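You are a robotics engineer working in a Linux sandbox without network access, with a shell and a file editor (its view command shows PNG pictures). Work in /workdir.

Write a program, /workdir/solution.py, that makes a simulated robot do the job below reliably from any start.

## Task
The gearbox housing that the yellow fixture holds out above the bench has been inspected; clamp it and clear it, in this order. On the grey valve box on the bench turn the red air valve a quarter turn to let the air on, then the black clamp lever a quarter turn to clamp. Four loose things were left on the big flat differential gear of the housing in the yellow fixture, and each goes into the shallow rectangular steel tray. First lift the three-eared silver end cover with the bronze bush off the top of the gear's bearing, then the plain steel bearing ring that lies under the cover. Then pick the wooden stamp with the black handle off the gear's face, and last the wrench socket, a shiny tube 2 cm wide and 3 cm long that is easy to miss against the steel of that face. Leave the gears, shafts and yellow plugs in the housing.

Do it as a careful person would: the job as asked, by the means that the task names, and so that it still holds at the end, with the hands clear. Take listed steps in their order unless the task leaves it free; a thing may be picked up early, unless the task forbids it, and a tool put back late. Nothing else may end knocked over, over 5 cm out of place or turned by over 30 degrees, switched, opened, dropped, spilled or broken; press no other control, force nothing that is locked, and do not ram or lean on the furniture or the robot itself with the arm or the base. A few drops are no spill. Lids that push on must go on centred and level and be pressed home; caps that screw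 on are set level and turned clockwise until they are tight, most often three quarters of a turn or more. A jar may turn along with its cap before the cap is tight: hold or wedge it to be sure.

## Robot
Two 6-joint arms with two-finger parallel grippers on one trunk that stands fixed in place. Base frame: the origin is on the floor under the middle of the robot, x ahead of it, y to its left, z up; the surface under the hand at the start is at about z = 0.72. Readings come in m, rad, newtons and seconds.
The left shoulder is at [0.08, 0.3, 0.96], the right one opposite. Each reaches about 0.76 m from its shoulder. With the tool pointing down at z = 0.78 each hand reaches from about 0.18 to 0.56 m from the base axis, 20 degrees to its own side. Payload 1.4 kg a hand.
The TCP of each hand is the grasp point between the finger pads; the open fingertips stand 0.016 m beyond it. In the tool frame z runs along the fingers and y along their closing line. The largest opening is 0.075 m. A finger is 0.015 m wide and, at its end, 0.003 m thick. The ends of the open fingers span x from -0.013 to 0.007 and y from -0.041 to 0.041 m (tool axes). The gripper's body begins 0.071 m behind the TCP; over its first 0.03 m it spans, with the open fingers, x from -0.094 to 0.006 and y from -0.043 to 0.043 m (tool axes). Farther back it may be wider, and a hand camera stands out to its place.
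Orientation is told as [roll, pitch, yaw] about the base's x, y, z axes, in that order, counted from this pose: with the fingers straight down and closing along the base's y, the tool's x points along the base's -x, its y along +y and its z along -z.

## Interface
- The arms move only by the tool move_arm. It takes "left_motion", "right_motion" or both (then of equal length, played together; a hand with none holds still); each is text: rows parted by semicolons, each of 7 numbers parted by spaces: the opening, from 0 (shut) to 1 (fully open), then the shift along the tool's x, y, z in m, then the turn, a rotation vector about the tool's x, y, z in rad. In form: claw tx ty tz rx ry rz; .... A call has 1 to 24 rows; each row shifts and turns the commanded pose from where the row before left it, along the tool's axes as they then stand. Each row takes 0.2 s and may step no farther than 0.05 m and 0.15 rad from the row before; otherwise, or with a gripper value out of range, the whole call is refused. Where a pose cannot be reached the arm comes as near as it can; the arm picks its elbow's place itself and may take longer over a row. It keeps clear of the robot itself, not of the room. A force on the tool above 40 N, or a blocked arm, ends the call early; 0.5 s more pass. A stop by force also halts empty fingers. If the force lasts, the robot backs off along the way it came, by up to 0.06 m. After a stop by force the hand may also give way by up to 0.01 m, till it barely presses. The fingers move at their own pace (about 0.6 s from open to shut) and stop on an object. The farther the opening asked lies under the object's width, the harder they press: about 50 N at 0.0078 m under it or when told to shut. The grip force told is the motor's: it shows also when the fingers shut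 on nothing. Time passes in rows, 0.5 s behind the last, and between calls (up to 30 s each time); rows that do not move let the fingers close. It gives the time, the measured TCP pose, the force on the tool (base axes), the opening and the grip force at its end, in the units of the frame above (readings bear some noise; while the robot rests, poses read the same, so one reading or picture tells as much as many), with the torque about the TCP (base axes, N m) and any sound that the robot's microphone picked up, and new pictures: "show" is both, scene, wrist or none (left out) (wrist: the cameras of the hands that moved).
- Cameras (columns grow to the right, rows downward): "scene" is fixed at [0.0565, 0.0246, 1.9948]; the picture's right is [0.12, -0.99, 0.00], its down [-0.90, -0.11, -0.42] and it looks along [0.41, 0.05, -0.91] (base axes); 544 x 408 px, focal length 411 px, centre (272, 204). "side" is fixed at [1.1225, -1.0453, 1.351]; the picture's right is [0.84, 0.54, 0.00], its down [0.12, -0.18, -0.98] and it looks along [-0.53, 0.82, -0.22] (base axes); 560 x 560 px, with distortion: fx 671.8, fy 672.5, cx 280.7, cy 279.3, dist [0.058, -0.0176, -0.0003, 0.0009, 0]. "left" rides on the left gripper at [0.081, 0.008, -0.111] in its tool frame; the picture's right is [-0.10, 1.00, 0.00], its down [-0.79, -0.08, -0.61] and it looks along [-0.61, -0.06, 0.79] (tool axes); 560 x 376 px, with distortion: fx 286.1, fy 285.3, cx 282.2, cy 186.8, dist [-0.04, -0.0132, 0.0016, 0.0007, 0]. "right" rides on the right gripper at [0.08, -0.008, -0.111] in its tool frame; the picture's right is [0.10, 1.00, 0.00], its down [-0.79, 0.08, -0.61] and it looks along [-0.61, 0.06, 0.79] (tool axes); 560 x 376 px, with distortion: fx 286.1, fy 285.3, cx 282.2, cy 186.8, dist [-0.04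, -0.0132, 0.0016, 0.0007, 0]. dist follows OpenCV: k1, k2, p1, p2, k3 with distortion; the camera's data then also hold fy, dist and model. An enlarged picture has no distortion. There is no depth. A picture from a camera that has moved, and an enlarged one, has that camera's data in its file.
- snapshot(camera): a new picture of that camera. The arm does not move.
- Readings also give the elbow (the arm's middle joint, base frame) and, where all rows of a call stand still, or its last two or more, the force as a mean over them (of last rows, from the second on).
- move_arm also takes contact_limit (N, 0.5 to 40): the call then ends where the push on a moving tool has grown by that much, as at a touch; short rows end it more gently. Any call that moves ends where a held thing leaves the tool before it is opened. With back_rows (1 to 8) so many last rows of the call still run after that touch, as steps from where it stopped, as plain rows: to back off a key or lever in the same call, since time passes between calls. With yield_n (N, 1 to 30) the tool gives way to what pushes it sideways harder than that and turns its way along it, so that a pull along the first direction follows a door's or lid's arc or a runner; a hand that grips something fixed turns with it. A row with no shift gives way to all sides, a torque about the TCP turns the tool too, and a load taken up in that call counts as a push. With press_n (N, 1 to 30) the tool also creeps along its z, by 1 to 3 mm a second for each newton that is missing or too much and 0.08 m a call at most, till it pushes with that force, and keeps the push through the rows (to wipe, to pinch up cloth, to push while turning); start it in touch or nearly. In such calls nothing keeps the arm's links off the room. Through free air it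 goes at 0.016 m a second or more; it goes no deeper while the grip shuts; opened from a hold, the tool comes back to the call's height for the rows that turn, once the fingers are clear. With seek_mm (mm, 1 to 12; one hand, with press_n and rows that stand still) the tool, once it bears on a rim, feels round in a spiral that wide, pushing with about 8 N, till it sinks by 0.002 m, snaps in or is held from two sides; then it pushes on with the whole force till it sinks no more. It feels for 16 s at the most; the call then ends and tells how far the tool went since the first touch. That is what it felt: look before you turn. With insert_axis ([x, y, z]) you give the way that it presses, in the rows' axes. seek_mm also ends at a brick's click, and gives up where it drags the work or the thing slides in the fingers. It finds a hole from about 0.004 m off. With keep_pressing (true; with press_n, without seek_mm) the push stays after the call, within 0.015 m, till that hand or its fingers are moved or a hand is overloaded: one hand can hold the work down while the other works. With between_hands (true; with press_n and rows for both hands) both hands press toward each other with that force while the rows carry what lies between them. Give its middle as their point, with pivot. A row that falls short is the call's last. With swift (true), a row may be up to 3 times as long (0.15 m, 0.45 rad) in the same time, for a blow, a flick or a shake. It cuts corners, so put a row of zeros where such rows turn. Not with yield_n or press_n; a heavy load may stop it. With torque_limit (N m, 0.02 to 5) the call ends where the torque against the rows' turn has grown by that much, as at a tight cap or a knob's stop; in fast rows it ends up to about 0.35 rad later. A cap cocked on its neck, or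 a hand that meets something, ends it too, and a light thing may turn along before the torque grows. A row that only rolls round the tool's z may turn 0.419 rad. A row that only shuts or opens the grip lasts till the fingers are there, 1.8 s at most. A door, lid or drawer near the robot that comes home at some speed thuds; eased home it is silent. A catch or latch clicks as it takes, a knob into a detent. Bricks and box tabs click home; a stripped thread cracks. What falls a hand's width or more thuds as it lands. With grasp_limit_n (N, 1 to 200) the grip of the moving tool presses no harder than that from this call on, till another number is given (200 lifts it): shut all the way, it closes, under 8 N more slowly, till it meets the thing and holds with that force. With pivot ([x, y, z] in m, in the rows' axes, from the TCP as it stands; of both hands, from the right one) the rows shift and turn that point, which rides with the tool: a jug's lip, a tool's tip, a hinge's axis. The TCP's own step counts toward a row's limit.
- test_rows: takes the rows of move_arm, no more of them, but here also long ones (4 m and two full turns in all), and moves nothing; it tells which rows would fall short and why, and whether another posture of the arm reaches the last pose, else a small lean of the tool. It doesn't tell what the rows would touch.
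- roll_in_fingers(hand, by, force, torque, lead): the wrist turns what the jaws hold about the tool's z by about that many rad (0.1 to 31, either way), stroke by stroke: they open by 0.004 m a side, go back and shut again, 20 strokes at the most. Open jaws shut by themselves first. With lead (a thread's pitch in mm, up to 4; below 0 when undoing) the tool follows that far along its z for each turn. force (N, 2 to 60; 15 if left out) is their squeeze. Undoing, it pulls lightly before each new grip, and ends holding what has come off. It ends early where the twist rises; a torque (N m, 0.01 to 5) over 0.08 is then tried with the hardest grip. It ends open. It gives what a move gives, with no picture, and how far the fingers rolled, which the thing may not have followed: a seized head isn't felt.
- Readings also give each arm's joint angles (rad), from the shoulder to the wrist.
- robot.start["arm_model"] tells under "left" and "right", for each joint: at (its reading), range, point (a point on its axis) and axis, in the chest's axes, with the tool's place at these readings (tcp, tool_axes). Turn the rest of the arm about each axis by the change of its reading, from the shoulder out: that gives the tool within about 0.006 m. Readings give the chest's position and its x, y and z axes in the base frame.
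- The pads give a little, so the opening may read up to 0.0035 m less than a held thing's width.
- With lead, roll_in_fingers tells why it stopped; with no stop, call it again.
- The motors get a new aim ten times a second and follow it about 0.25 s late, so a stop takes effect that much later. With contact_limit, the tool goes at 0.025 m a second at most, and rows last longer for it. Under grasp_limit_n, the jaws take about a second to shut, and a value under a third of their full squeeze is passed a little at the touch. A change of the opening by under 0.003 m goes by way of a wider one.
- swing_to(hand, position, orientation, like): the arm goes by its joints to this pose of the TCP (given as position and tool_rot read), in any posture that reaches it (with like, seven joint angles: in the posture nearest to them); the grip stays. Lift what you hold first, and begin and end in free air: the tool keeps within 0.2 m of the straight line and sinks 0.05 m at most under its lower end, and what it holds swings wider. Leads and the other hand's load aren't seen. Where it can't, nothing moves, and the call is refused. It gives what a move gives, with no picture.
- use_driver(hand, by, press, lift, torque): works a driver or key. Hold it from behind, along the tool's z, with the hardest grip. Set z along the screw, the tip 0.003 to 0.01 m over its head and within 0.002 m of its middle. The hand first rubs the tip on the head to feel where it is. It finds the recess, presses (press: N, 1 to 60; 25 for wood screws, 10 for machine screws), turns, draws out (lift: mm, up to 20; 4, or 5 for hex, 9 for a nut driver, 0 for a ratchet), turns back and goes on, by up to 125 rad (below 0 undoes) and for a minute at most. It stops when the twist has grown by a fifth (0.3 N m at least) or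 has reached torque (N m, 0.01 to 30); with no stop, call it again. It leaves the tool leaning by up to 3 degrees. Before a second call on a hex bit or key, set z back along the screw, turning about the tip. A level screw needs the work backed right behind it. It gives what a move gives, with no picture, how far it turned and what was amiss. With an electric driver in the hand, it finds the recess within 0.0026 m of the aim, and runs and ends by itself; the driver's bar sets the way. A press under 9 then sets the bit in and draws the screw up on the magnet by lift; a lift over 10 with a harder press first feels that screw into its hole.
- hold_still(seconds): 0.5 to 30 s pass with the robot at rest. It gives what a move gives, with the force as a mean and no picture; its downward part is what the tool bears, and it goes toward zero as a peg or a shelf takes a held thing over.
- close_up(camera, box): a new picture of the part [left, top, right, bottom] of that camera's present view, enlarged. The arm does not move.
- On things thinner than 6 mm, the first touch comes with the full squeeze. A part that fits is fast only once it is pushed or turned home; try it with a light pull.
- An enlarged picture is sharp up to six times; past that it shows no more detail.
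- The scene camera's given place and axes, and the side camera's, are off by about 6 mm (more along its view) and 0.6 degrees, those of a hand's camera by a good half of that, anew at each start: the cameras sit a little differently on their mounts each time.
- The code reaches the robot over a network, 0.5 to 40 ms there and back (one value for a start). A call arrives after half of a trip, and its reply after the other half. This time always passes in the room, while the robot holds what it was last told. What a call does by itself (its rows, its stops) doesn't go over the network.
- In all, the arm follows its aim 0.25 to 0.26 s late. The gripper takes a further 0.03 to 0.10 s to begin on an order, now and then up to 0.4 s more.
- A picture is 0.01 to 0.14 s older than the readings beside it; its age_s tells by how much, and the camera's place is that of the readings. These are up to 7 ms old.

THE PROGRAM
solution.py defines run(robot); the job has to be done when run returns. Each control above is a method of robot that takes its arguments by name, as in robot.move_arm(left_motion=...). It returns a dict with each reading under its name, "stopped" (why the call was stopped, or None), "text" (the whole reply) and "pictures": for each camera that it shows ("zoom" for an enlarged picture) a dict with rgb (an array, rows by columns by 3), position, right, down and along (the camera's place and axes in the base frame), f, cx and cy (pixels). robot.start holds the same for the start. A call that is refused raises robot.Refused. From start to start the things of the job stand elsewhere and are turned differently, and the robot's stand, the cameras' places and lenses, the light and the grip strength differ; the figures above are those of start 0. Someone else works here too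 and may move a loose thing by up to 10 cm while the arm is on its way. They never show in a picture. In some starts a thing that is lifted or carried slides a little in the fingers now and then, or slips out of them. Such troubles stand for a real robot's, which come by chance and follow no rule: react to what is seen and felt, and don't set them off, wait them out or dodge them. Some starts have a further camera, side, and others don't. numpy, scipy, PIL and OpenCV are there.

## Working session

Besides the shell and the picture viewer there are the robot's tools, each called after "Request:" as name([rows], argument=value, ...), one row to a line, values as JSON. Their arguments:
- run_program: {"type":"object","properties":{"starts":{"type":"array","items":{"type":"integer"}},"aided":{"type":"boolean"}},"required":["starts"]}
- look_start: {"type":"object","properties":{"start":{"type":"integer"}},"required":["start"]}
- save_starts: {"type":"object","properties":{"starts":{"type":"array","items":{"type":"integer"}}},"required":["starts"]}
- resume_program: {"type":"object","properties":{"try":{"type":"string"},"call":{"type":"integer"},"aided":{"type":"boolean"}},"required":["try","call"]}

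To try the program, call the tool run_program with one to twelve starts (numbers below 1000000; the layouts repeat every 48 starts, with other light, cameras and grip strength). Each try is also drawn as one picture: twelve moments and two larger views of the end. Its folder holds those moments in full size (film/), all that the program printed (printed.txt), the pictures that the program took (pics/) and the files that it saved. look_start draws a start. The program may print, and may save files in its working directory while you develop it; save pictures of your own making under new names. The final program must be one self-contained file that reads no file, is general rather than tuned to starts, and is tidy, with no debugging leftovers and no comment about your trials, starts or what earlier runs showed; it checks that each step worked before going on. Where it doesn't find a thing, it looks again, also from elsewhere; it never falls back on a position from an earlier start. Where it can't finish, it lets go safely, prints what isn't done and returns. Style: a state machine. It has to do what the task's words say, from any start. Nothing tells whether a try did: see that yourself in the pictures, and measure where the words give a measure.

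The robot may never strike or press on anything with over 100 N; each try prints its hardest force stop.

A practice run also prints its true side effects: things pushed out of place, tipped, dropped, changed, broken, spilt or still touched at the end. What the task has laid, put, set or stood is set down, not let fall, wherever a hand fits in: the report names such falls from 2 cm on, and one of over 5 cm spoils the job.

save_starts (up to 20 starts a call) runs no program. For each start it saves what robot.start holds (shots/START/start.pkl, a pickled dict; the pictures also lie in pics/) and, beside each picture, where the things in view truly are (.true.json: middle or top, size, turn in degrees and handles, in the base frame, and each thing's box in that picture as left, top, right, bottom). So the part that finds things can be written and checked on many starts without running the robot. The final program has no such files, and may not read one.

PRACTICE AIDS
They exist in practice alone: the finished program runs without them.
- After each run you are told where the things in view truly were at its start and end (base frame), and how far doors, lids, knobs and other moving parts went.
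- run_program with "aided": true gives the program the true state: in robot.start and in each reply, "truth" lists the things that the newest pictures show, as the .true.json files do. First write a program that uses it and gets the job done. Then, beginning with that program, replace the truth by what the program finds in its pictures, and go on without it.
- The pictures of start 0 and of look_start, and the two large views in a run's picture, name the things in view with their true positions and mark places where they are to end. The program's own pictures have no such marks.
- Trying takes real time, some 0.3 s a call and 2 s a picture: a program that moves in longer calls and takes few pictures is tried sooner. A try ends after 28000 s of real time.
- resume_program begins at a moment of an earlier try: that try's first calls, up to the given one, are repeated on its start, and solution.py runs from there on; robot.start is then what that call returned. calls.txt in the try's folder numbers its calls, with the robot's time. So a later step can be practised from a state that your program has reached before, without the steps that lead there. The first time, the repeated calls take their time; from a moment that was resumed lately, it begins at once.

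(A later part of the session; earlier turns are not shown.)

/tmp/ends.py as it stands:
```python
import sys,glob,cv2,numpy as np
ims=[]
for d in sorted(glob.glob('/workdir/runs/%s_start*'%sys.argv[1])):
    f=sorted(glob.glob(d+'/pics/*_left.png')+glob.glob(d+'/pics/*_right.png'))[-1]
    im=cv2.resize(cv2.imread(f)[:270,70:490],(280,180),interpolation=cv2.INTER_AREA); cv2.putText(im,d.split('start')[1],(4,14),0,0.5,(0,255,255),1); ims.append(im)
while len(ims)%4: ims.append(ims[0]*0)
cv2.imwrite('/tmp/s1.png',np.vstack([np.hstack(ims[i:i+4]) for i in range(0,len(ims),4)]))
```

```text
truly, parts that move: red air valve turns from 0 (shut) to 90 (open) degrees: 0 at the start, 0 to 90 on the way, 90 at the end; black clamp lever turns from 0 (shut) to 90 (open) degrees: 90 at the start, -0 to 90 on the way, -0 at the end; plugs drawer slides from 0 (shut) to 360 (open) mm: 0 at the start, 0 to 0 on the way, 0 at the end; bolts drawer slides from 0 (shut) to 360 (open) mm: 0 at the start, 0 to 0 on the way, 0 at the end; gauge plunger slides from 0 (shut) to 37 (open) mm: -0 at the start, -0 to -0 on the way, -0 at the end; gauge lifting lever turns from 0 (shut) to 60 (open) degrees: -0 at the start, -0 to -0 on the way, -0 at the end; bronze bush slides from 0 (shut) to 11 (open) mm: 0 at the start, 0 to 0 on the way, 0 at the end; yellow clamp jaw slides from -3 (shut) to 40 (open) mm: 0.7 at the start, 0.7 to 0.7 on the way, 0.7 at the end
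All done.

start 8044: the program ran to its end; ended at 408 s after 243 calls; force stops 0; side effects: none; picture: runs/080_start8044/film.png
truly, at the start (base frame, m): red air valve middle [0.53, -0.146, 0.794], turned to 0.0 degrees (shut 0.0, open 90.0); black clamp lever middle [0.546, -0.255, 0.794], turned to 90.0 degrees (shut 0.0, open 90.0); bearing end cover middle [0.58, 0.246, 1.227], turned -90.0 degrees; steel drip tray middle [0.343, -0.111, 0.732], turned -4.0 degrees; bearing outer ring middle [0.577, 0.249, 1.209], turned -90.0 degrees; inspection stamp middle [0.508, 0.208, 1.195], turned -59.0 degrees; socket middle [0.515, 0.29, 1.175], turned -90.0 degrees; taper roller bearing middle [0.51, 0.31, 0.735], turned -90.0 degrees; taper roller bearing middle [0.51, 0.23, 0.735], turned -60.0 degrees; taper roller bearing middle [0.51, 0.15, 0.735], turned -30.0 degrees; blue parts tray middle [0.56, 0.19, 0.729], turned -90.0 degrees; taper roller bearing middle [0.51, 0.07, 0.735], turned 0.0 degrees; differential gear middle [0.577, 0.249, 1.111], turned -39.0 degrees; gauge plunger middle [0.59, -0.63, 0.801], slid to -0.0 (shut 0.0, open 0.037); short-pinion output shaft middle [0.632, 0.135, 1.082], turned -22.0 degrees; wide-gear output shaft middle [0.708, 0.261, 1.079], turned -5.0 degrees
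truly, at the end (base frame, m): red air valve middle [0.546, -0.13, 0.794], turned to 90.0 degrees (shut 0.0, open 90.0); black clamp lever middle [0.53, -0.271, 0.794], turned to -0.0 degrees (shut 0.0, open 90.0); bearing end cover middle [0.358, -0.154, 0.734], turned -141.0 degrees; steel drip tray middle [0.343, -0.111, 0.732], turned -4.0 degrees; bearing outer ring middle [0.313, -0.063, 0.732], turned -148.0 degrees; inspection stamp middle [0.389, -0.058, 0.758], turned -104.0 degrees; socket middle [0.294, -0.182, 0.738], turned -177.0 degrees; differential gear middle [0.577, 0.249, 1.111], turned -39.0 degrees; taper roller bearing middle [0.51, 0.31, 0.735], turned -90.0 degrees; taper roller bearing middle [0.51, 0.23, 0.735], turned -60.0 degrees; taper roller bearing middle [0.51, 0.15, 0.735], turned -30.0 degrees; short-pinion output shaft middle [0.632, 0.135, 1.082], turned -22.0 degrees; blue parts tray middle [0.56, 0.19, 0.729], turned -90.0 degrees; gauge lifting lever middle [0.595, -0.674, 0.858], turned to -0.0 degrees (shut 0.0, open 60.0); taper roller bearing middle [0.51, 0.07, 0.735], turned 0.0 degrees; gauge plunger middle [0.59, -0.63, 0.801], slid to -0.0 (shut 0.0, open 0.037)
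truly, parts that move: red air valve turns from 0 (shut) to 90 (open) degrees: 0 at the start, 0 to 90 on the way, 90 at the end; black clamp lever turns from 0 (shut) to 90 (open) degrees: 90 at the start, -0 to 90 on the way, -0 at the end; gauge plunger slides from 0 (shut) to 37 (open) mm: -0 at the start, -0 to -0 on the way, -0 at the end; bronze bush slides from 0 (shut) to 11 (open) mm: 0 at the start, 0 to 0 on the way, 0 at the end; plugs drawer slides from 0 (shut) to 360 (open) mm: 0 at the start, 0 to 0 on the way, 0 at the end; bolts drawer slides from 0 (shut) to 360 (open) mm: 0 at the start, 0 to 0 on the way, 0 at the end; yellow clamp jaw slides from -3 (shut) to 40 (open) mm: 0.7 at the start, 0.7 to 0.7 on the way, 0.7 at the end; gauge lifting lever turns from 0 (shut) to 60 (open) degrees: -0 at the start, -0 to -0 on the way, -0 at the end
All done.

start 8048: the program ran to its end; ended at 475 s after 287 calls; force stops 0; side effects: none; picture: runs/080_start8048/film.png
truly, at the start (base frame, m): red air valve middle [0.58, -0.146, 0.794], turned to 0.0 degrees (shut 0.0, open 90.0); black clamp lever middle [0.596, -0.255, 0.794], turned to 90.0 degrees (shut 0.0, open 90.0); bearing end cover middle [0.63, 0.246, 1.227], turned -90.0 degrees; steel drip tray middle [0.34, -0.202, 0.732], turned 163.0 degrees; bearing outer ring middle [0.627, 0.249, 1.209], turned -90.0 degrees; inspection stamp middle [0.558, 0.208, 1.195], turned -59.0 degrees; socket middle [0.565, 0.29, 1.175], turned -90.0 degrees; taper roller bearing middle [0.56, 0.31, 0.735], turned -90.0 degrees; taper roller bearing middle [0.56, 0.23, 0.735], turned -60.0 degrees; taper roller bearing middle [0.56, 0.15, 0.735], turned -30.0 degrees;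 blue parts tray middle [0.61, 0.19, 0.729], turned -90.0 degrees; plugs drawer middle [0.386, -0.07, 0.597], slid to 0.0 (shut 0.0, open 0.36); taper roller bearing middle [0.56, 0.07, 0.735], turned 0.0 degrees; bolts drawer middle [0.386, -0.57, 0.597], slid to 0.0 (shut 0.0, open 0.36); differential gear middle [0.627, 0.249, 1.111], turned -39.0 degrees; gauge plunger middle [0.64, -0.63, 0.801], slid to -0.0 (shut 0.0, open 0.037)
truly, at the end (base frame, m): red air valve middle [0.596, -0.13, 0.794], turned to 90.0 degrees (shut 0.0, open 90.0); black clamp lever middle [0.58, -0.271, 0.794], turned to -0.0 degrees (shut 0.0, open 90.0); bearing end cover middle [0.341, -0.244, 0.734], turned -148.0 degrees; steel drip tray middle [0.339, -0.203, 0.732], turned 163.0 degrees; bearing outer ring middle [0.315, -0.157, 0.732], turned -147.0 degrees; inspection stamp middle [0.393, -0.16, 0.758], turned -109.0 degrees; socket middle [0.267, -0.254, 0.738], turned -135.0 degrees; differential gear middle [0.627, 0.249, 1.111], turned -39.0 degrees; taper roller bearing middle [0.56, 0.31, 0.735], turned -90.0 degrees; taper roller bearing middle [0.56, 0.23, 0.735], turned -60.0 degrees; taper roller bearing middle [0.56, 0.15, 0.735], turned -30.0 degrees; short-pinion output shaft middle [0.682, 0.135, 1.082], turned -22.0 degrees; blue parts tray middle [0.61, 0.19, 0.729], turned -90.0 degrees; bronze bush middle [0.341, -0.244, 0.745], slid to 0.0 (shut 0.0, open 0.011); taper roller bearing middle [0.56, 0.07, 0.735], turned 0.0 degrees; gearbox housing middle [0.706, 0.218, 1.061], turned -39.0 degrees
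truly, parts that move: red air valve turns from 0 (shut) to 90 (open) degrees: 0 at the start, 0 to 90 on the way, 90 at the end; black clamp lever turns from 0 (shut) to 90 (open) degrees: 90 at the start, -0 to 90 on the way, -0 at the end; plugs drawer slides from 0 (shut) to 360 (open) mm: 0 at the start, 0 to 0 on the way, 0 at the end; bolts drawer slides from 0 (shut) to 360 (open) mm: 0 at the start, 0 to 0 on the way, 0 at the end; gauge plunger slides from 0 (shut) to 37 (open) mm: -0 at the start, -0 to -0 on the way, -0 at the end; gauge lifting lever turns from 0 (shut) to 60 (open) degrees: -0 at the start, -0 to -0 on the way, -0 at the end; bronze bush slides from 0 (shut) to 11 (open) mm: 0 at the start, 0 to 0 on the way, 0 at the end; yellow clamp jaw slides from -3 (shut) to 40 (open) mm: 0.7 at the start, 0.7 to 0.7 on the way, 0.7 at the end
Setback: the left arm stopped in row 9 (left hand): the held thing left the tool; the commanded pose is now the measured one.
All done.

start 8052: the program ran to its end; ended at 435 s after 253 calls; force stops 0; side effects: none; picture: runs/080_start8052/film.png
truly, at the start (base frame, m): red air valve middle [0.53, -0.146, 0.794], turned to 0.0 degrees (shut 0.0, open 90.0); black clamp lever middle [0.546, -0.255, 0.794], turned to 90.0 degrees (shut 0.0, open 90.0); bearing end cover middle [0.58, 0.246, 1.227], turned -90.0 degrees; steel drip tray middle [0.293, -0.127, 0.732], turned 11.0 degrees; bearing outer ring middle [0.577, 0.249, 1.209], turned -90.0 degrees; inspection stamp middle [0.508, 0.208, 1.195], turned -59.0 degrees; socket middle [0.515, 0.29, 1.175], turned -90.0 degrees; taper roller bearing middle [0.51, 0.31, 0.735], turned -90.0 degrees; taper roller bearing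 middle [0.51, 0.23, 0.735], turned -60.0 degrees; taper roller bearing middle [0.51, 0.15, 0.735], turned -30.0 degrees; blue parts tray middle [0.56, 0.19, 0.729], turned -90.0 degrees; taper roller bearing middle [0.51, 0.07, 0.735], turned 0.0 degrees; differential gear middle [0.577, 0.249, 1.111], turned -39.0 degrees; plugs drawer middle [0.336, -0.07, 0.597], slid to 0.0 (shut 0.0, open 0.36); gauge plunger middle [0.59, -0.63, 0.801], slid to -0.0 (shut 0.0, open 0.037); bolts drawer middle [0.336, -0.57, 0.597], slid to 0.0 (shut 0.0, open 0.36)
truly, at the end (base frame, m): red air valve middle [0.546, -0.13, 0.794], turned to 90.0 degrees (shut 0.0, open 90.0); black clamp lever middle [0.53, -0.271, 0.794], turned to -0.0 degrees (shut 0.0, open 90.0); bearing end cover middle [0.316, -0.164, 0.734], turned -147.0 degrees; steel drip tray middle [0.293, -0.127, 0.732], turned 11.0 degrees; bearing outer ring middle [0.254, -0.085, 0.732], turned 144.0 degrees; inspection stamp middle [0.323, -0.063, 0.758], turned -110.0 degrees; socket middle [0.261, -0.208, 0.738], turned -135.0 degrees; differential gear middle [0.577, 0.249, 1.111], turned -39.0 degrees; taper roller bearing middle [0.51, 0.31, 0.735], turned -90.0 degrees; taper roller bearing middle [0.51, 0.23, 0.735], turned -60.0 degrees; taper roller bearing middle [0.51, 0.15, 0.735], turned -30.0 degrees; short-pinion output shaft middle [0.632, 0.135, 1.082], turned -22.0 degrees; gauge lifting lever middle [0.595, -0.674, 0.858], turned to -0.0 degrees (shut 0.0, open 60.0); blue parts tray middle [0.56, 0.19, 0.729], turned -90.0 degrees; gauge plunger middle [0.59, -0.63, 0.801], slid to -0.0 (shut 0.0, open 0.037); taper roller bearing middle [0.51, 0.07, 0.735], turned 0.0 degrees
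truly, parts that move: red air valve turns from 0 (shut) to 90 (open) degrees: 0 at the start, 0 to 90 on the way, 90 at the end; black clamp lever turns from 0 (shut) to 90 (open) degrees: 90 at the start, -0 to 90 on the way, -0 at the end; plugs drawer slides from 0 (shut) to 360 (open) mm: 0 at the start, 0 to 0 on the way, 0 at the end; gauge plunger slides from 0 (shut) to 37 (open) mm: -0 at the start, -0 to -0 on the way, -0 at the end; bolts drawer slides from 0 (shut) to 360 (open) mm: 0 at the start, 0 to 0 on the way, 0 at the end; gauge lifting lever turns from 0 (shut) to 60 (open) degrees: -0 at the start, -0 to -0 on the way, -0 at the end; bronze bush slides from 0 (shut) to 11 (open) mm: 0 at the start, 0 to 0 on the way, 0 at the end; yellow clamp jaw slides from -3 (shut) to 40 (open) mm: 0.7 at the start, 0.7 to 0.7 on the way, 0.7 at the end
All done.

start 8056: the program ran to its end; ended at 429 s after 254 calls; force stops 0; side effects: none; picture: runs/080_start8056/film.png
truly, at the start (base frame, m): red air valve middle [0.58, -0.146, 0.794], turned to 0.0 degrees (shut 0.0, open 90.0); black clamp lever middle [0.596, -0.255, 0.794], turned to 90.0 degrees (shut 0.0, open 90.0); bearing end cover middle [0.63, 0.246, 1.227], turned -90.0 degrees; steel drip tray middle [0.396, -0.195, 0.732], turned 55.0 degrees; bearing outer ring middle [0.627, 0.249, 1.209], turned -90.0 degrees; inspection stamp middle [0.558, 0.208, 1.195], turned -59.0 degrees; socket middle [0.565, 0.29, 1.175], turned -90.0 degrees; taper roller bearing middle [0.56, 0.31, 0.735], turned -90.0 degrees; taper roller bearing middle [0.56, 0.23, 0.735], turned -60.0 degrees; taper roller bearing middle [0.56, 0.15, 0.735], turned -30.0 degrees;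 blue parts tray middle [0.61, 0.19, 0.729], turned -90.0 degrees; plugs drawer middle [0.386, -0.07, 0.597], slid to 0.0 (shut 0.0, open 0.36); taper roller bearing middle [0.56, 0.07, 0.735], turned 0.0 degrees; bolts drawer middle [0.386, -0.57, 0.597], slid to 0.0 (shut 0.0, open 0.36); differential gear middle [0.627, 0.249, 1.111], turned -39.0 degrees; gauge power key middle [0.628, -0.63, 0.855], slid to -0.0 (shut 0.0, open 0.002)
truly, at the end (base frame, m): red air valve middle [0.596, -0.13, 0.794], turned to 90.0 degrees (shut 0.0, open 90.0); black clamp lever middle [0.58, -0.271, 0.794], turned to -0.0 degrees (shut 0.0, open 90.0); bearing end cover middle [0.42, -0.233, 0.734], turned -145.0 degrees; steel drip tray middle [0.396, -0.195, 0.732], turned 55.0 degrees; bearing outer ring middle [0.377, -0.154, 0.732], turned -144.0 degrees; inspection stamp middle [0.319, -0.189, 0.758], turned -120.0 degrees; socket middle [0.455, -0.17, 0.738], turned -160.0 degrees; differential gear middle [0.627, 0.249, 1.111], turned -39.0 degrees; taper roller bearing middle [0.56, 0.31, 0.735], turned -90.0 degrees; taper roller bearing middle [0.56, 0.23, 0.735], turned -60.0 degrees; taper roller bearing middle [0.56, 0.15, 0.735], turned -30.0 degrees; short-pinion output shaft middle [0.682, 0.135, 1.082], turned -22.0 degrees; blue parts tray middle [0.61, 0.19, 0.729], turned -90.0 degrees; taper roller bearing middle [0.56, 0.07, 0.735], turned 0.0 degrees; gauge power key middle [0.628, -0.63, 0.855], slid to -0.0 (shut 0.0, open 0.002); gearbox housing middle [0.706, 0.218, 1.061], turned -39.0 degrees
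truly, parts that move: red air valve turns from 0 (shut) to 90 (open) degrees: 0 at the start, 0 to 90 on the way, 90 at the end; black clamp lever turns from 0 (shut) to 90 (open) degrees: 90 at the start, -0 to 90 on the way, -0 at the end; plugs drawer slides from 0 (shut) to 360 (open) mm: 0 at the start, 0 to 0 on the way, 0 at the end; bolts drawer slides from 0 (shut) to 360 (open) mm: 0 at the start, 0 to 0 on the way, 0 at the end; gauge power key slides from 0 (shut) to 2 (open) mm: -0 at the start, -0 to -0 on the way, -0 at the end; gauge plunger slides from 0 (shut) to 37 (open) mm: -0 at the start, -0 to -0 on the way, -0 at the end; gauge lifting lever turns from 0 (shut) to 60 (open) degrees: -0 at the start, -0 to -0 on the way, -0 at the end; bronze bush slides from 0 (shut) to 11 (open) mm: 0 at the start, 0 to 0 on the way, 0 at the end
All done.

start 8060: the program ran to its end; ended at 409 s after 239 calls; force stops 0; side effects: none; picture: runs/080_start8060/film.png
truly, at the start (base frame, m): red air valve middle [0.58, -0.146, 0.794], turned to 0.0 degrees (shut 0.0, open 90.0); black clamp lever middle [0.596, -0.255, 0.794], turned to 90.0 degrees (shut 0.0, open 90.0); bearing end cover middle [0.63, 0.246, 1.227], turned -90.0 degrees; steel drip tray middle [0.332, -0.143, 0.732], turned 175.0 degrees; bearing outer ring middle [0.627, 0.249, 1.209], turned -90.0 degrees; inspection stamp middle [0.558, 0.208, 1.195], turned -59.0 degrees; socket middle [0.565, 0.29, 1.175], turned -90.0 degrees; taper roller bearing middle [0.56, 0.31, 0.735], turned -90.0 degrees; taper roller bearing middle [0.56, 0.23, 0.735], turned -60.0 degrees; taper roller bearing middle [0.56, 0.15, 0.735], turned -30.0 degrees; blue parts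 tray middle [0.61, 0.19, 0.729], turned -90.0 degrees; plugs drawer middle [0.386, -0.07, 0.597], slid to 0.0 (shut 0.0, open 0.36); taper roller bearing middle [0.56, 0.07, 0.735], turned 0.0 degrees; bolts drawer middle [0.386, -0.57, 0.597], slid to 0.0 (shut 0.0, open 0.36); differential gear middle [0.627, 0.249, 1.111], turned -39.0 degrees; gauge plunger middle [0.64, -0.63, 0.801], slid to -0.0 (shut 0.0, open 0.037)
truly, at the end (base frame, m): red air valve middle [0.596, -0.13, 0.794], turned to 90.0 degrees (shut 0.0, open 90.0); black clamp lever middle [0.58, -0.271, 0.794], turned to -0.0 degrees (shut 0.0, open 90.0); bearing end cover middle [0.343, -0.182, 0.734], turned -147.0 degrees; steel drip tray middle [0.332, -0.143, 0.732], turned 175.0 degrees; bearing outer ring middle [0.309, -0.089, 0.732], turned -160.0 degrees; inspection stamp middle [0.374, -0.088, 0.758], turned -110.0 degrees; socket middle [0.276, -0.208, 0.738], turned -150.0 degrees; differential gear middle [0.627, 0.249, 1.111], turned -39.0 degrees; taper roller bearing middle [0.56, 0.31, 0.735], turned -90.0 degrees; taper roller bearing middle [0.56, 0.23, 0.735], turned -60.0 degrees; taper roller bearing middle [0.56, 0.15, 0.735], turned -30.0 degrees; short-pinion output shaft middle [0.682, 0.135, 1.082], turned -22.0 degrees; blue parts tray middle [0.61, 0.19, 0.729], turned -90.0 degrees; taper roller bearing middle [0.56, 0.07, 0.735], turned 0.0 degrees; bolts drawer middle [0.386, -0.57, 0.597], slid to 0.0 (shut 0.0, open 0.36); gearbox housing middle [0.706, 0.218, 1.061], turned -39.0 degrees
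truly, parts that move: red air valve turns from 0 (shut) to 90 (open) degrees: 0 at the start, 0 to 90 on the way, 90 at the end; black clamp lever turns from 0 (shut) to 90 (open) degrees: 90 at the start, -0 to 90 on the way, -0 at the end; plugs drawer slides from 0 (shut) to 360 (open) mm: 0 at the start, 0 to 0 on the way, 0 at the end; bolts drawer slides from 0 (shut) to 360 (open) mm: 0 at the start, 0 to 0 on the way, 0 at the end; gauge plunger slides from 0 (shut) to 37 (open) mm: -0 at the start, -0 to -0 on the way, -0 at the end; gauge lifting lever turns from 0 (shut) to 60 (open) degrees: -0 at the start, -0 to -0 on the way, -0 at the end; bronze bush slides from 0 (shut) to 11 (open) mm: 0 at the start, 0 to 0 on the way, 0 at the end; yellow clamp jaw slides from -3 (shut) to 40 (open) mm: 0.7 at the start, 0.7 to 0.7 on the way, 0.7 at the end
All done.
```

```bash
cd /workdir && cmp solution.py dev/final_078.py && echo same && wc -l solution.py && python -c "import ast;ast.parse(open('solution.py').read());print('ok')" && grep -nE "open\(|imwrite|\.save\(|truth|pickle|DEBUG|debug" solution.py; python /tmp/ends.py 080; ls -la /tmp/s1.png
```

```text
same
1786 solution.py
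ok
-rw-r--r-- 1 agent agent 877270 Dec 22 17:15 /tmp/s1.png
```

View /tmp/s1.png

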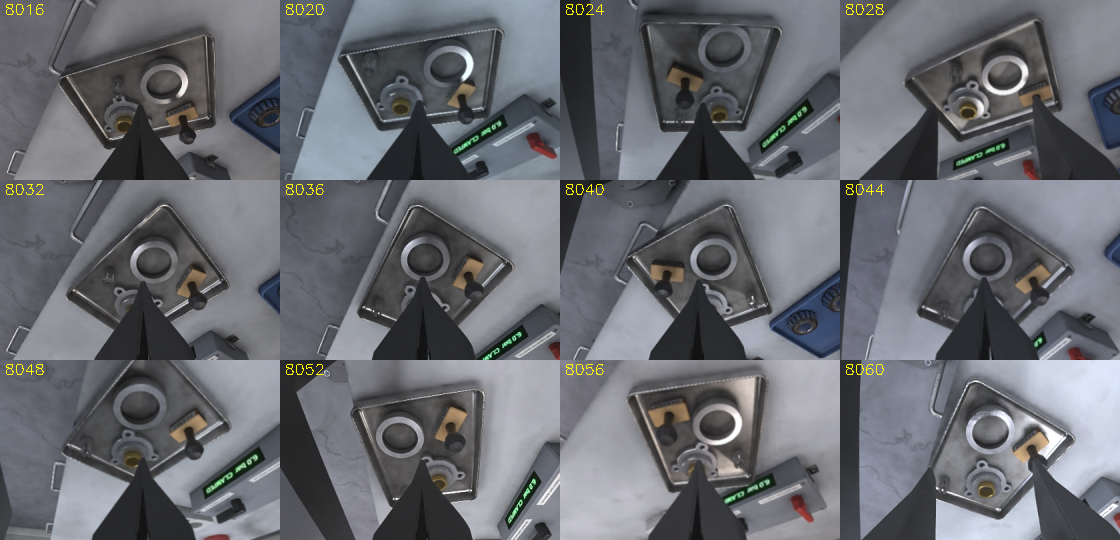

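```bash
cd /workdir && grep -nE "#" solution.py | head -150; grep -niE "trial|start [0-9]|earlier run|seed" solution.py; grep -n "print(" solution.py
```

```text
20:WRIST = np.array([-0.045, 0.0, -0.24])  # in the tool's axes
21:KNUCKLE = np.array([-0.09, 0.0, -0.17])  # the wrist's motor, which stands out ahead of steep fingers
24:# ---------------------------------------------------------------- geometry
217:# ---------------------------------------------------------------- shapes, in millimetres
226:HIGH_UP = 1.1  # what is higher than this is on the housing
255:TRAY_GLEAM = [mark(25, 9.5, (73, 93)), mark(2, 4.7, (73, 93))]  # its lines that stand out from above
269:                   (-46, -62, 23.5), (-60, -70, 23.5)]  # place along the finger, upper edge, thickness
272:EMPTY = 0.0015  # the most that the jaws read when they are shut on nothing
273:FINGERTIP = np.array([0.0065, 0.0, 0.016])  # its lower corner
278:BENCH = [Solid((-470, -441), 0, (215, 450), (-170, -275), seen='')]  # its front part, from the gear's face
285:# ---------------------------------------------------------------- pictures and model fitting
306:        self.maps, self.blind = {}, []  # the latter: outlines in the picture of what is in the camera's way
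527:# ---------------------------------------------------------------- the arms
529:MOST_ROWS = 24  # of one call
545:        self.high[3] = min(self.high[3], 1.25)  # bent farther, the gripper can meet the wrist
833:# ---------------------------------------------------------------- where things are
835:SURE = 0.45  # the likeness from which a fallen part is taken to be itself
843:    closing: tuple = (1, 0, 0)  # the line of the jaws: outward, round the axis, along it
855:    tips: float          # height of the fingertips above its foot, to take it off the gear
856:    past: float          # how far they must be past its middle, or the jaws squeeze it out
857:    opening: float       # of the jaws as they come in for that
858:    widths: tuple        # least and most between the jaws when they hold it so
859:    corner: tuple        # of the tray that it goes to
860:    runs_on: float       # ahead of the fingers, as it swings flat there
861:    rests: list          # the ways that it can lie after a fall, each a tilt and a twist in degrees
862:    leans: list          # and, roughly, lean on something
864:    sag: float = 0.0     # of the stretched arm under its weight
865:    place: str = 'gear'  # or 'astray', 'tray'
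866:    thing: Thing = None  # as it was last seen
867:    stood: Thing = None  # as it last stood on the gear
868:    missed: list = field(default_factory=list)     # headings from which taking or laying it failed
869:    searches: list = field(default_factory=list)   # whether each found it
870:    ruled_out: list = field(default_factory=list)  # what was mistaken for it, or could not be got at
916:    # ---- pictures
963:    # ---- finding things: each tells whether it did
1075:# ---------------------------------------------------------------- ways for the hand that clears the gear
1077:SLOPE = 0.4  # of the way down to a part on the gear
1078:HOLDS = np.array([(11, 0), (8, 1.5), (8, 3), (5, 3), (4, 0)]) / 1000  # of the fingertips: past a part's middle, raised
1079:COLUMN = (0.99, 1.1, 1.27)  # heights of the stops in the free column of air between the robot and the housing
1088:    slide: float = 0  # degrees round the gear's axis, for a part that is to be slid aside and not lifted
1089:    pull: float = 0   # metres, for one that is to be drawn nearer
1322:        steady = 20 if part is cell.socket else 36  # the tilt from which it still settles on its foot
1342:# ---------------------------------------------------------------- the job
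1346:    sense: int   # 1 if it is turned anticlockwise, -1 if clockwise
1347:    stop: float  # where it points when turned, in degrees from the valve box's x axis
1363:        self.tries = 0  # of the present state, for the present lever or part
1378:    # ---- states: finding the work
1409:    # ---- states: the levers
1450:    # ---- states: taking a part off the gear
1562:    # ---- states: into the tray
1609:    # ---- states: after a setback
1678:    # ---- what the states share
367:    """What a view would show of some things, to be scored for many trial moves of them at once."""
432:                trials = leader + stride * (a - b) + random.normal(0, 0.004 * (blur + 0.3), (size, 6))
433:                trials = np.clip(trials, -1.5, 1.5)
434:                gains = self.merits(trials, blur)
436:                pool[better], merits[better] = trials[better], gains[better]
441:    def moves(self, trials):
442:        turns = Rotation.from_rotvec(trials @ self.spread[3:].T).as_matrix()
443:        return turns, self.pivot - turns @ self.pivot + trials @ self.spread[:3].T
445:    def merits(self, trials, blur):
446:        edges, tints = self.sketch.scores(*self.moves(trials), blur)
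447:        merits = edges + (0.05 + 0.1 * blur) * tints - self.pull * trials ** 2 @ self.free
449:            merits -= ~self.allowed(self.pivot + trials @ self.spread[:3].T)
175:    def footprint(self):
183:        at, size = self.footprint()
493:            thing = thing.shifted(spot - thing.footprint()[0])
955:        size = Thing(part.shape, UP).footprint()[1] * scene.f / np.linalg.norm(self.tray.at - scene.eye)
1173:        hand, foot, hull, poses = self.hand, thing.footprint()[0], thing.hull(), []
1259:        straight, ground = hand.heading_to(thing.at), Thing([Solid((-50, 1), 60)], thing.footprint()[0])
1303:        apart, size = np.linalg.norm(spots[:, None] - spots, axis=2), part.thing.footprint()[1]
1305:        for other in (thing.footprint()[1] for thing in self.cell.things_on('gear')):
1316:        foot, (held, steep, roll) = part.thing.footprint()[0], angles_of(grip.pose.axes)
1373:                print('Setback: %s.' % trouble)
1376:        print('Not done: the %s.' % ', the '.join(step.name for step in left) if left else 'All done.')
1553:            sunk = max(FACE_Z + SEAT - part.thing.footprint()[0][2], 0)
1644:                spot = np.r_[part.thing.footprint()[0][:2], BENCH_Z]
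1695:            yield np.r_[part.thing.footprint()[0][:2], BENCH_Z], 0.04
1757:        edge = grip.part.thing.footprint()[1] * abs(math.sin(math.radians(tilt)))
```

Request:
run_program(starts=[8019,8023,8027,8031,8035,8039,8043,8047,8051,8055,8059,8063])

```text
start 8019: the program ran to its end; ended at 474 s after 271 calls; force stops 0; side effects: none; picture: runs/081_start8019/film.png
truly, at the start (base frame, m): red air valve middle [0.58, -0.146, 0.794], turned to 0.0 degrees (shut 0.0, open 90.0); black clamp lever middle [0.596, -0.255, 0.794], turned to 90.0 degrees (shut 0.0, open 90.0); bearing end cover middle [0.63, 0.246, 1.227], turned -90.0 degrees; steel drip tray middle [0.353, -0.22, 0.732], turned -61.0 degrees; bearing outer ring middle [0.627, 0.249, 1.209], turned -90.0 degrees; inspection stamp middle [0.558, 0.208, 1.195], turned -59.0 degrees; socket middle [0.565, 0.29, 1.175], turned -90.0 degrees; taper roller bearing middle [0.56, 0.31, 0.735], turned -90.0 degrees; taper roller bearing middle [0.56, 0.23, 0.735], turned -60.0 degrees; taper roller bearing middle [0.56, 0.15, 0.735], turned -30.0 degrees; blue parts tray middle [0.61, 0.19, 0.729], turned -90.0 degrees; plugs drawer middle [0.386, -0.07, 0.597], slid to 0.0 (shut 0.0, open 0.36); taper roller bearing middle [0.56, 0.07, 0.735], turned 0.0 degrees; bolts drawer middle [0.386, -0.57, 0.597], slid to 0.0 (shut 0.0, open 0.36); differential gear middle [0.627, 0.249, 1.111], turned -39.0 degrees; gauge plunger middle [0.64, -0.63, 0.801], slid to -0.0 (shut 0.0, open 0.037)
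truly, at the end (base frame, m): red air valve middle [0.596, -0.13, 0.794], turned to 90.0 degrees (shut 0.0, open 90.0); black clamp lever middle [0.58, -0.271, 0.794], turned to -0.0 degrees (shut 0.0, open 90.0); bearing end cover middle [0.325, -0.247, 0.745], turned 140.0 degrees; steel drip tray middle [0.353, -0.22, 0.732], turned -61.0 degrees; bearing outer ring middle [0.37, -0.163, 0.732], turned -80.0 degrees; inspection stamp middle [0.413, -0.216, 0.758], turned -111.0 degrees; socket middle [0.298, -0.19, 0.738], turned -135.0 degrees; differential gear middle [0.627, 0.249, 1.111], turned -39.0 degrees; taper roller bearing middle [0.56, 0.31, 0.735], turned -90.0 degrees; taper roller bearing middle [0.56, 0.23, 0.735], turned -60.0 degrees; taper roller bearing middle [0.56, 0.15, 0.735], turned -30.0 degrees; short-pinion output shaft middle [0.682, 0.135, 1.082], turned -22.0 degrees; blue parts tray middle [0.61, 0.19, 0.729], turned -90.0 degrees; taper roller bearing middle [0.56, 0.07, 0.735], turned 0.0 degrees; bronze bush middle [0.325, -0.247, 0.734], slid to 0.0 (shut 0.0, open 0.011); gearbox housing middle [0.706, 0.218, 1.061], turned -39.0 degrees
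truly, parts that move: red air valve turns from 0 (shut) to 90 (open) degrees: 0 at the start, 0 to 90 on the way, 90 at the end; black clamp lever turns from 0 (shut) to 90 (open) degrees: 90 at the start, -0 to 90 on the way, -0 at the end; plugs drawer slides from 0 (shut) to 360 (open) mm: 0 at the start, 0 to 0 on the way, 0 at the end; bolts drawer slides from 0 (shut) to 360 (open) mm: 0 at the start, 0 to 0 on the way, 0 at the end; gauge plunger slides from 0 (shut) to 37 (open) mm: -0 at the start, -0 to -0 on the way, -0 at the end; bronze bush slides from 0 (shut) to 11 (open) mm: 0 at the start, 0 to 0 on the way, 0 at the end; yellow clamp jaw slides from -3 (shut) to 40 (open) mm: 0.7 at the start, 0.7 to 0.7 on the way, 0.7 at the end; gauge lifting lever turns from 0 (shut) to 60 (open) degrees: -0 at the start, -0 to -0 on the way, -0 at the end
Setback: the left arm stopped in row 22 (left hand): the held thing left the tool; the commanded pose is now the measured one.
All done.

start 8023: the program ran to its end; ended at 409 s after 238 calls; force stops 0; side effects: none; picture: runs/081_start8023/film.png
truly, at the start (base frame, m): red air valve middle [0.58, -0.046, 0.794], turned to 0.0 degrees (shut 0.0, open 90.0); black clamp lever middle [0.596, -0.155, 0.794], turned to 90.0 degrees (shut 0.0, open 90.0); bearing end cover middle [0.63, 0.346, 1.227], turned -90.0 degrees; steel drip tray middle [0.338, -0.014, 0.732], turned -109.0 degrees; bearing outer ring middle [0.627, 0.349, 1.209], turned -90.0 degrees; inspection stamp middle [0.558, 0.308, 1.195], turned -59.0 degrees; socket middle [0.565, 0.39, 1.175], turned -90.0 degrees; taper roller bearing middle [0.56, 0.33, 0.735], turned -60.0 degrees; taper roller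 bearing middle [0.56, 0.25, 0.735], turned -30.0 degrees; taper roller bearing middle [0.56, 0.41, 0.735], turned -90.0 degrees; taper roller bearing middle [0.56, 0.17, 0.735], turned 0.0 degrees; gauge power key middle [0.628, -0.53, 0.855], slid to -0.0 (shut 0.0, open 0.002); bolts drawer middle [0.386, -0.47, 0.597], slid to 0.0 (shut 0.0, open 0.36); blue parts tray middle [0.61, 0.29, 0.729], turned -90.0 degrees; gauge plunger middle [0.64, -0.53, 0.801], slid to -0.0 (shut 0.0, open 0.037); gauge lifting lever middle [0.645, -0.574, 0.858], turned to -0.0 degrees (shut 0.0, open 60.0)
truly, at the end (base frame, m): red air valve middle [0.596, -0.03, 0.794], turned to 90.0 degrees (shut 0.0, open 90.0); black clamp lever middle [0.58, -0.171, 0.794], turned to -0.0 degrees (shut 0.0, open 90.0); bearing end cover middle [0.375, -0.049, 0.734], turned -141.0 degrees; steel drip tray middle [0.339, -0.015, 0.732], turned -108.0 degrees; bearing outer ring middle [0.304, 0.024, 0.732], turned -175.0 degrees; inspection stamp middle [0.276, -0.042, 0.758], turned -146.0 degrees; socket middle [0.415, 0.011, 0.738], turned -168.0 degrees; differential gear middle [0.627, 0.349, 1.111], turned -39.0 degrees; taper roller bearing middle [0.56, 0.33, 0.735], turned -60.0 degrees; taper roller bearing middle [0.56, 0.25, 0.735], turned -30.0 degrees; taper roller bearing middle [0.56, 0.41, 0.735], turned -90.0 degrees; short-pinion output shaft middle [0.682, 0.235, 1.082], turned -22.0 degrees; taper roller bearing middle [0.56, 0.17, 0.735], turned 0.0 degrees; blue parts tray middle [0.61, 0.29, 0.729], turned -90.0 degrees; gauge power key middle [0.628, -0.53, 0.855], slid to -0.0 (shut 0.0, open 0.002); gearbox housing middle [0.706, 0.318, 1.061], turned -39.0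 degrees
truly, parts that move: red air valve turns from 0 (shut) to 90 (open) degrees: 0 at the start, 0 to 90 on the way, 90 at the end; black clamp lever turns from 0 (shut) to 90 (open) degrees: 90 at the start, -0 to 90 on the way, -0 at the end; gauge power key slides from 0 (shut) to 2 (open) mm: -0 at the start, -0 to -0 on the way, -0 at the end; bolts drawer slides from 0 (shut) to 360 (open) mm: 0 at the start, 0 to 0 on the way, 0 at the end; gauge plunger slides from 0 (shut) to 37 (open) mm: -0 at the start, -0 to -0 on the way, -0 at the end; gauge lifting lever turns from 0 (shut) to 60 (open) degrees: -0 at the start, -0 to -0 on the way, -0 at the end; plugs drawer slides from 0 (shut) to 360 (open) mm: 0 at the start, 0 to 0 on the way, 0 at the end; bronze bush slides from 0 (shut) to 11 (open) mm: 0 at the start, 0 to 0 on the way, 0 at the end
All done.

start 8027: the program ran to its end; ended at 412 s after 240 calls; force stops 0; side effects: none; picture: runs/081_start8027/film.png
truly, at the start (base frame, m): red air valve middle [0.58, -0.096, 0.794], turned to 0.0 degrees (shut 0.0, open 90.0); black clamp lever middle [0.596, -0.205, 0.794], turned to 90.0 degrees (shut 0.0, open 90.0); bearing end cover middle [0.63, 0.296, 1.227], turned -90.0 degrees; steel drip tray middle [0.361, -0.131, 0.732], turned 41.0 degrees; bearing outer ring middle [0.627, 0.299, 1.209], turned -90.0 degrees; inspection stamp middle [0.558, 0.258, 1.195], turned -59.0 degrees; socket middle [0.565, 0.34, 1.175], turned -90.0 degrees; taper roller bearing middle [0.56, 0.28, 0.735], turned -60.0 degrees; taper roller bearing middle [0.56, 0.36, 0.735], turned -90.0 degrees; taper roller bearing middle [0.56, 0.2, 0.735], turned -30.0 degrees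; taper roller bearing middle [0.56, 0.12, 0.735], turned 0.0 degrees; blue parts tray middle [0.61, 0.24, 0.729], turned -90.0 degrees; bolts drawer middle [0.386, -0.52, 0.597], slid to 0.0 (shut 0.0, open 0.36); gauge power key middle [0.628, -0.58, 0.855], slid to -0.0 (shut 0.0, open 0.002); gauge plunger middle [0.64, -0.58, 0.801], slid to -0.0 (shut 0.0, open 0.037); differential gear middle [0.627, 0.299, 1.111], turned -39.0 degrees
truly, at the end (base frame, m): red air valve middle [0.596, -0.08, 0.794], turned to 90.0 degrees (shut 0.0, open 90.0); black clamp lever middle [0.58, -0.221, 0.794], turned to -0.0 degrees (shut 0.0, open 90.0); bearing end cover middle [0.369, -0.175, 0.734], turned -144.0 degrees; steel drip tray middle [0.361, -0.131, 0.732], turned 41.0 degrees; bearing outer ring middle [0.346, -0.072, 0.732], turned -80.0 degrees; inspection stamp middle [0.295, -0.115, 0.758], turned -125.0 degrees; socket middle [0.427, -0.149, 0.738], turned -97.0 degrees; differential gear middle [0.627, 0.299, 1.111], turned -39.0 degrees; taper roller bearing middle [0.56, 0.28, 0.735], turned -60.0 degrees; taper roller bearing middle [0.56, 0.36, 0.735], turned -90.0 degrees; taper roller bearing middle [0.56, 0.2, 0.735], turned -30.0 degrees; short-pinion output shaft middle [0.682, 0.185, 1.082], turned -22.0 degrees; blue parts tray middle [0.61, 0.24, 0.729], turned -90.0 degrees; taper roller bearing middle [0.56, 0.12, 0.735], turned 0.0 degrees; gearbox housing middle [0.706, 0.268, 1.061], turned -39.0 degrees; gauge power key middle [0.628, -0.58, 0.855], slid to -0.0 (shut 0.0, open 0.002)
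truly, parts that move: red air valve turns from 0 (shut) to 90 (open) degrees: 0 at the start, 0 to 90 on the way, 90 at the end; black clamp lever turns from 0 (shut) to 90 (open) degrees: 90 at the start, -0 to 90 on the way, -0 at the end; bolts drawer slides from 0 (shut) to 360 (open) mm: 0 at the start, 0 to 0 on the way, 0 at the end; gauge power key slides from 0 (shut) to 2 (open) mm: -0 at the start, -0 to -0 on the way, -0 at the end; gauge plunger slides from 0 (shut) to 37 (open) mm: -0 at the start, -0 to -0 on the way, -0 at the end; plugs drawer slides from 0 (shut) to 360 (open) mm: 0 at the start, 0 to 0 on the way, 0 at the end; gauge lifting lever turns from 0 (shut) to 60 (open) degrees: -0 at the start, -0 to -0 on the way, -0 at the end; bronze bush slides from 0 (shut) to 11 (open) mm: 0 at the start, 0 to 0 on the way, 0 at the end
All done.

start 8031: the program ran to its end; ended at 662 s after 415 calls; force stops 0; side effects: none; picture: runs/081_start8031/film.png
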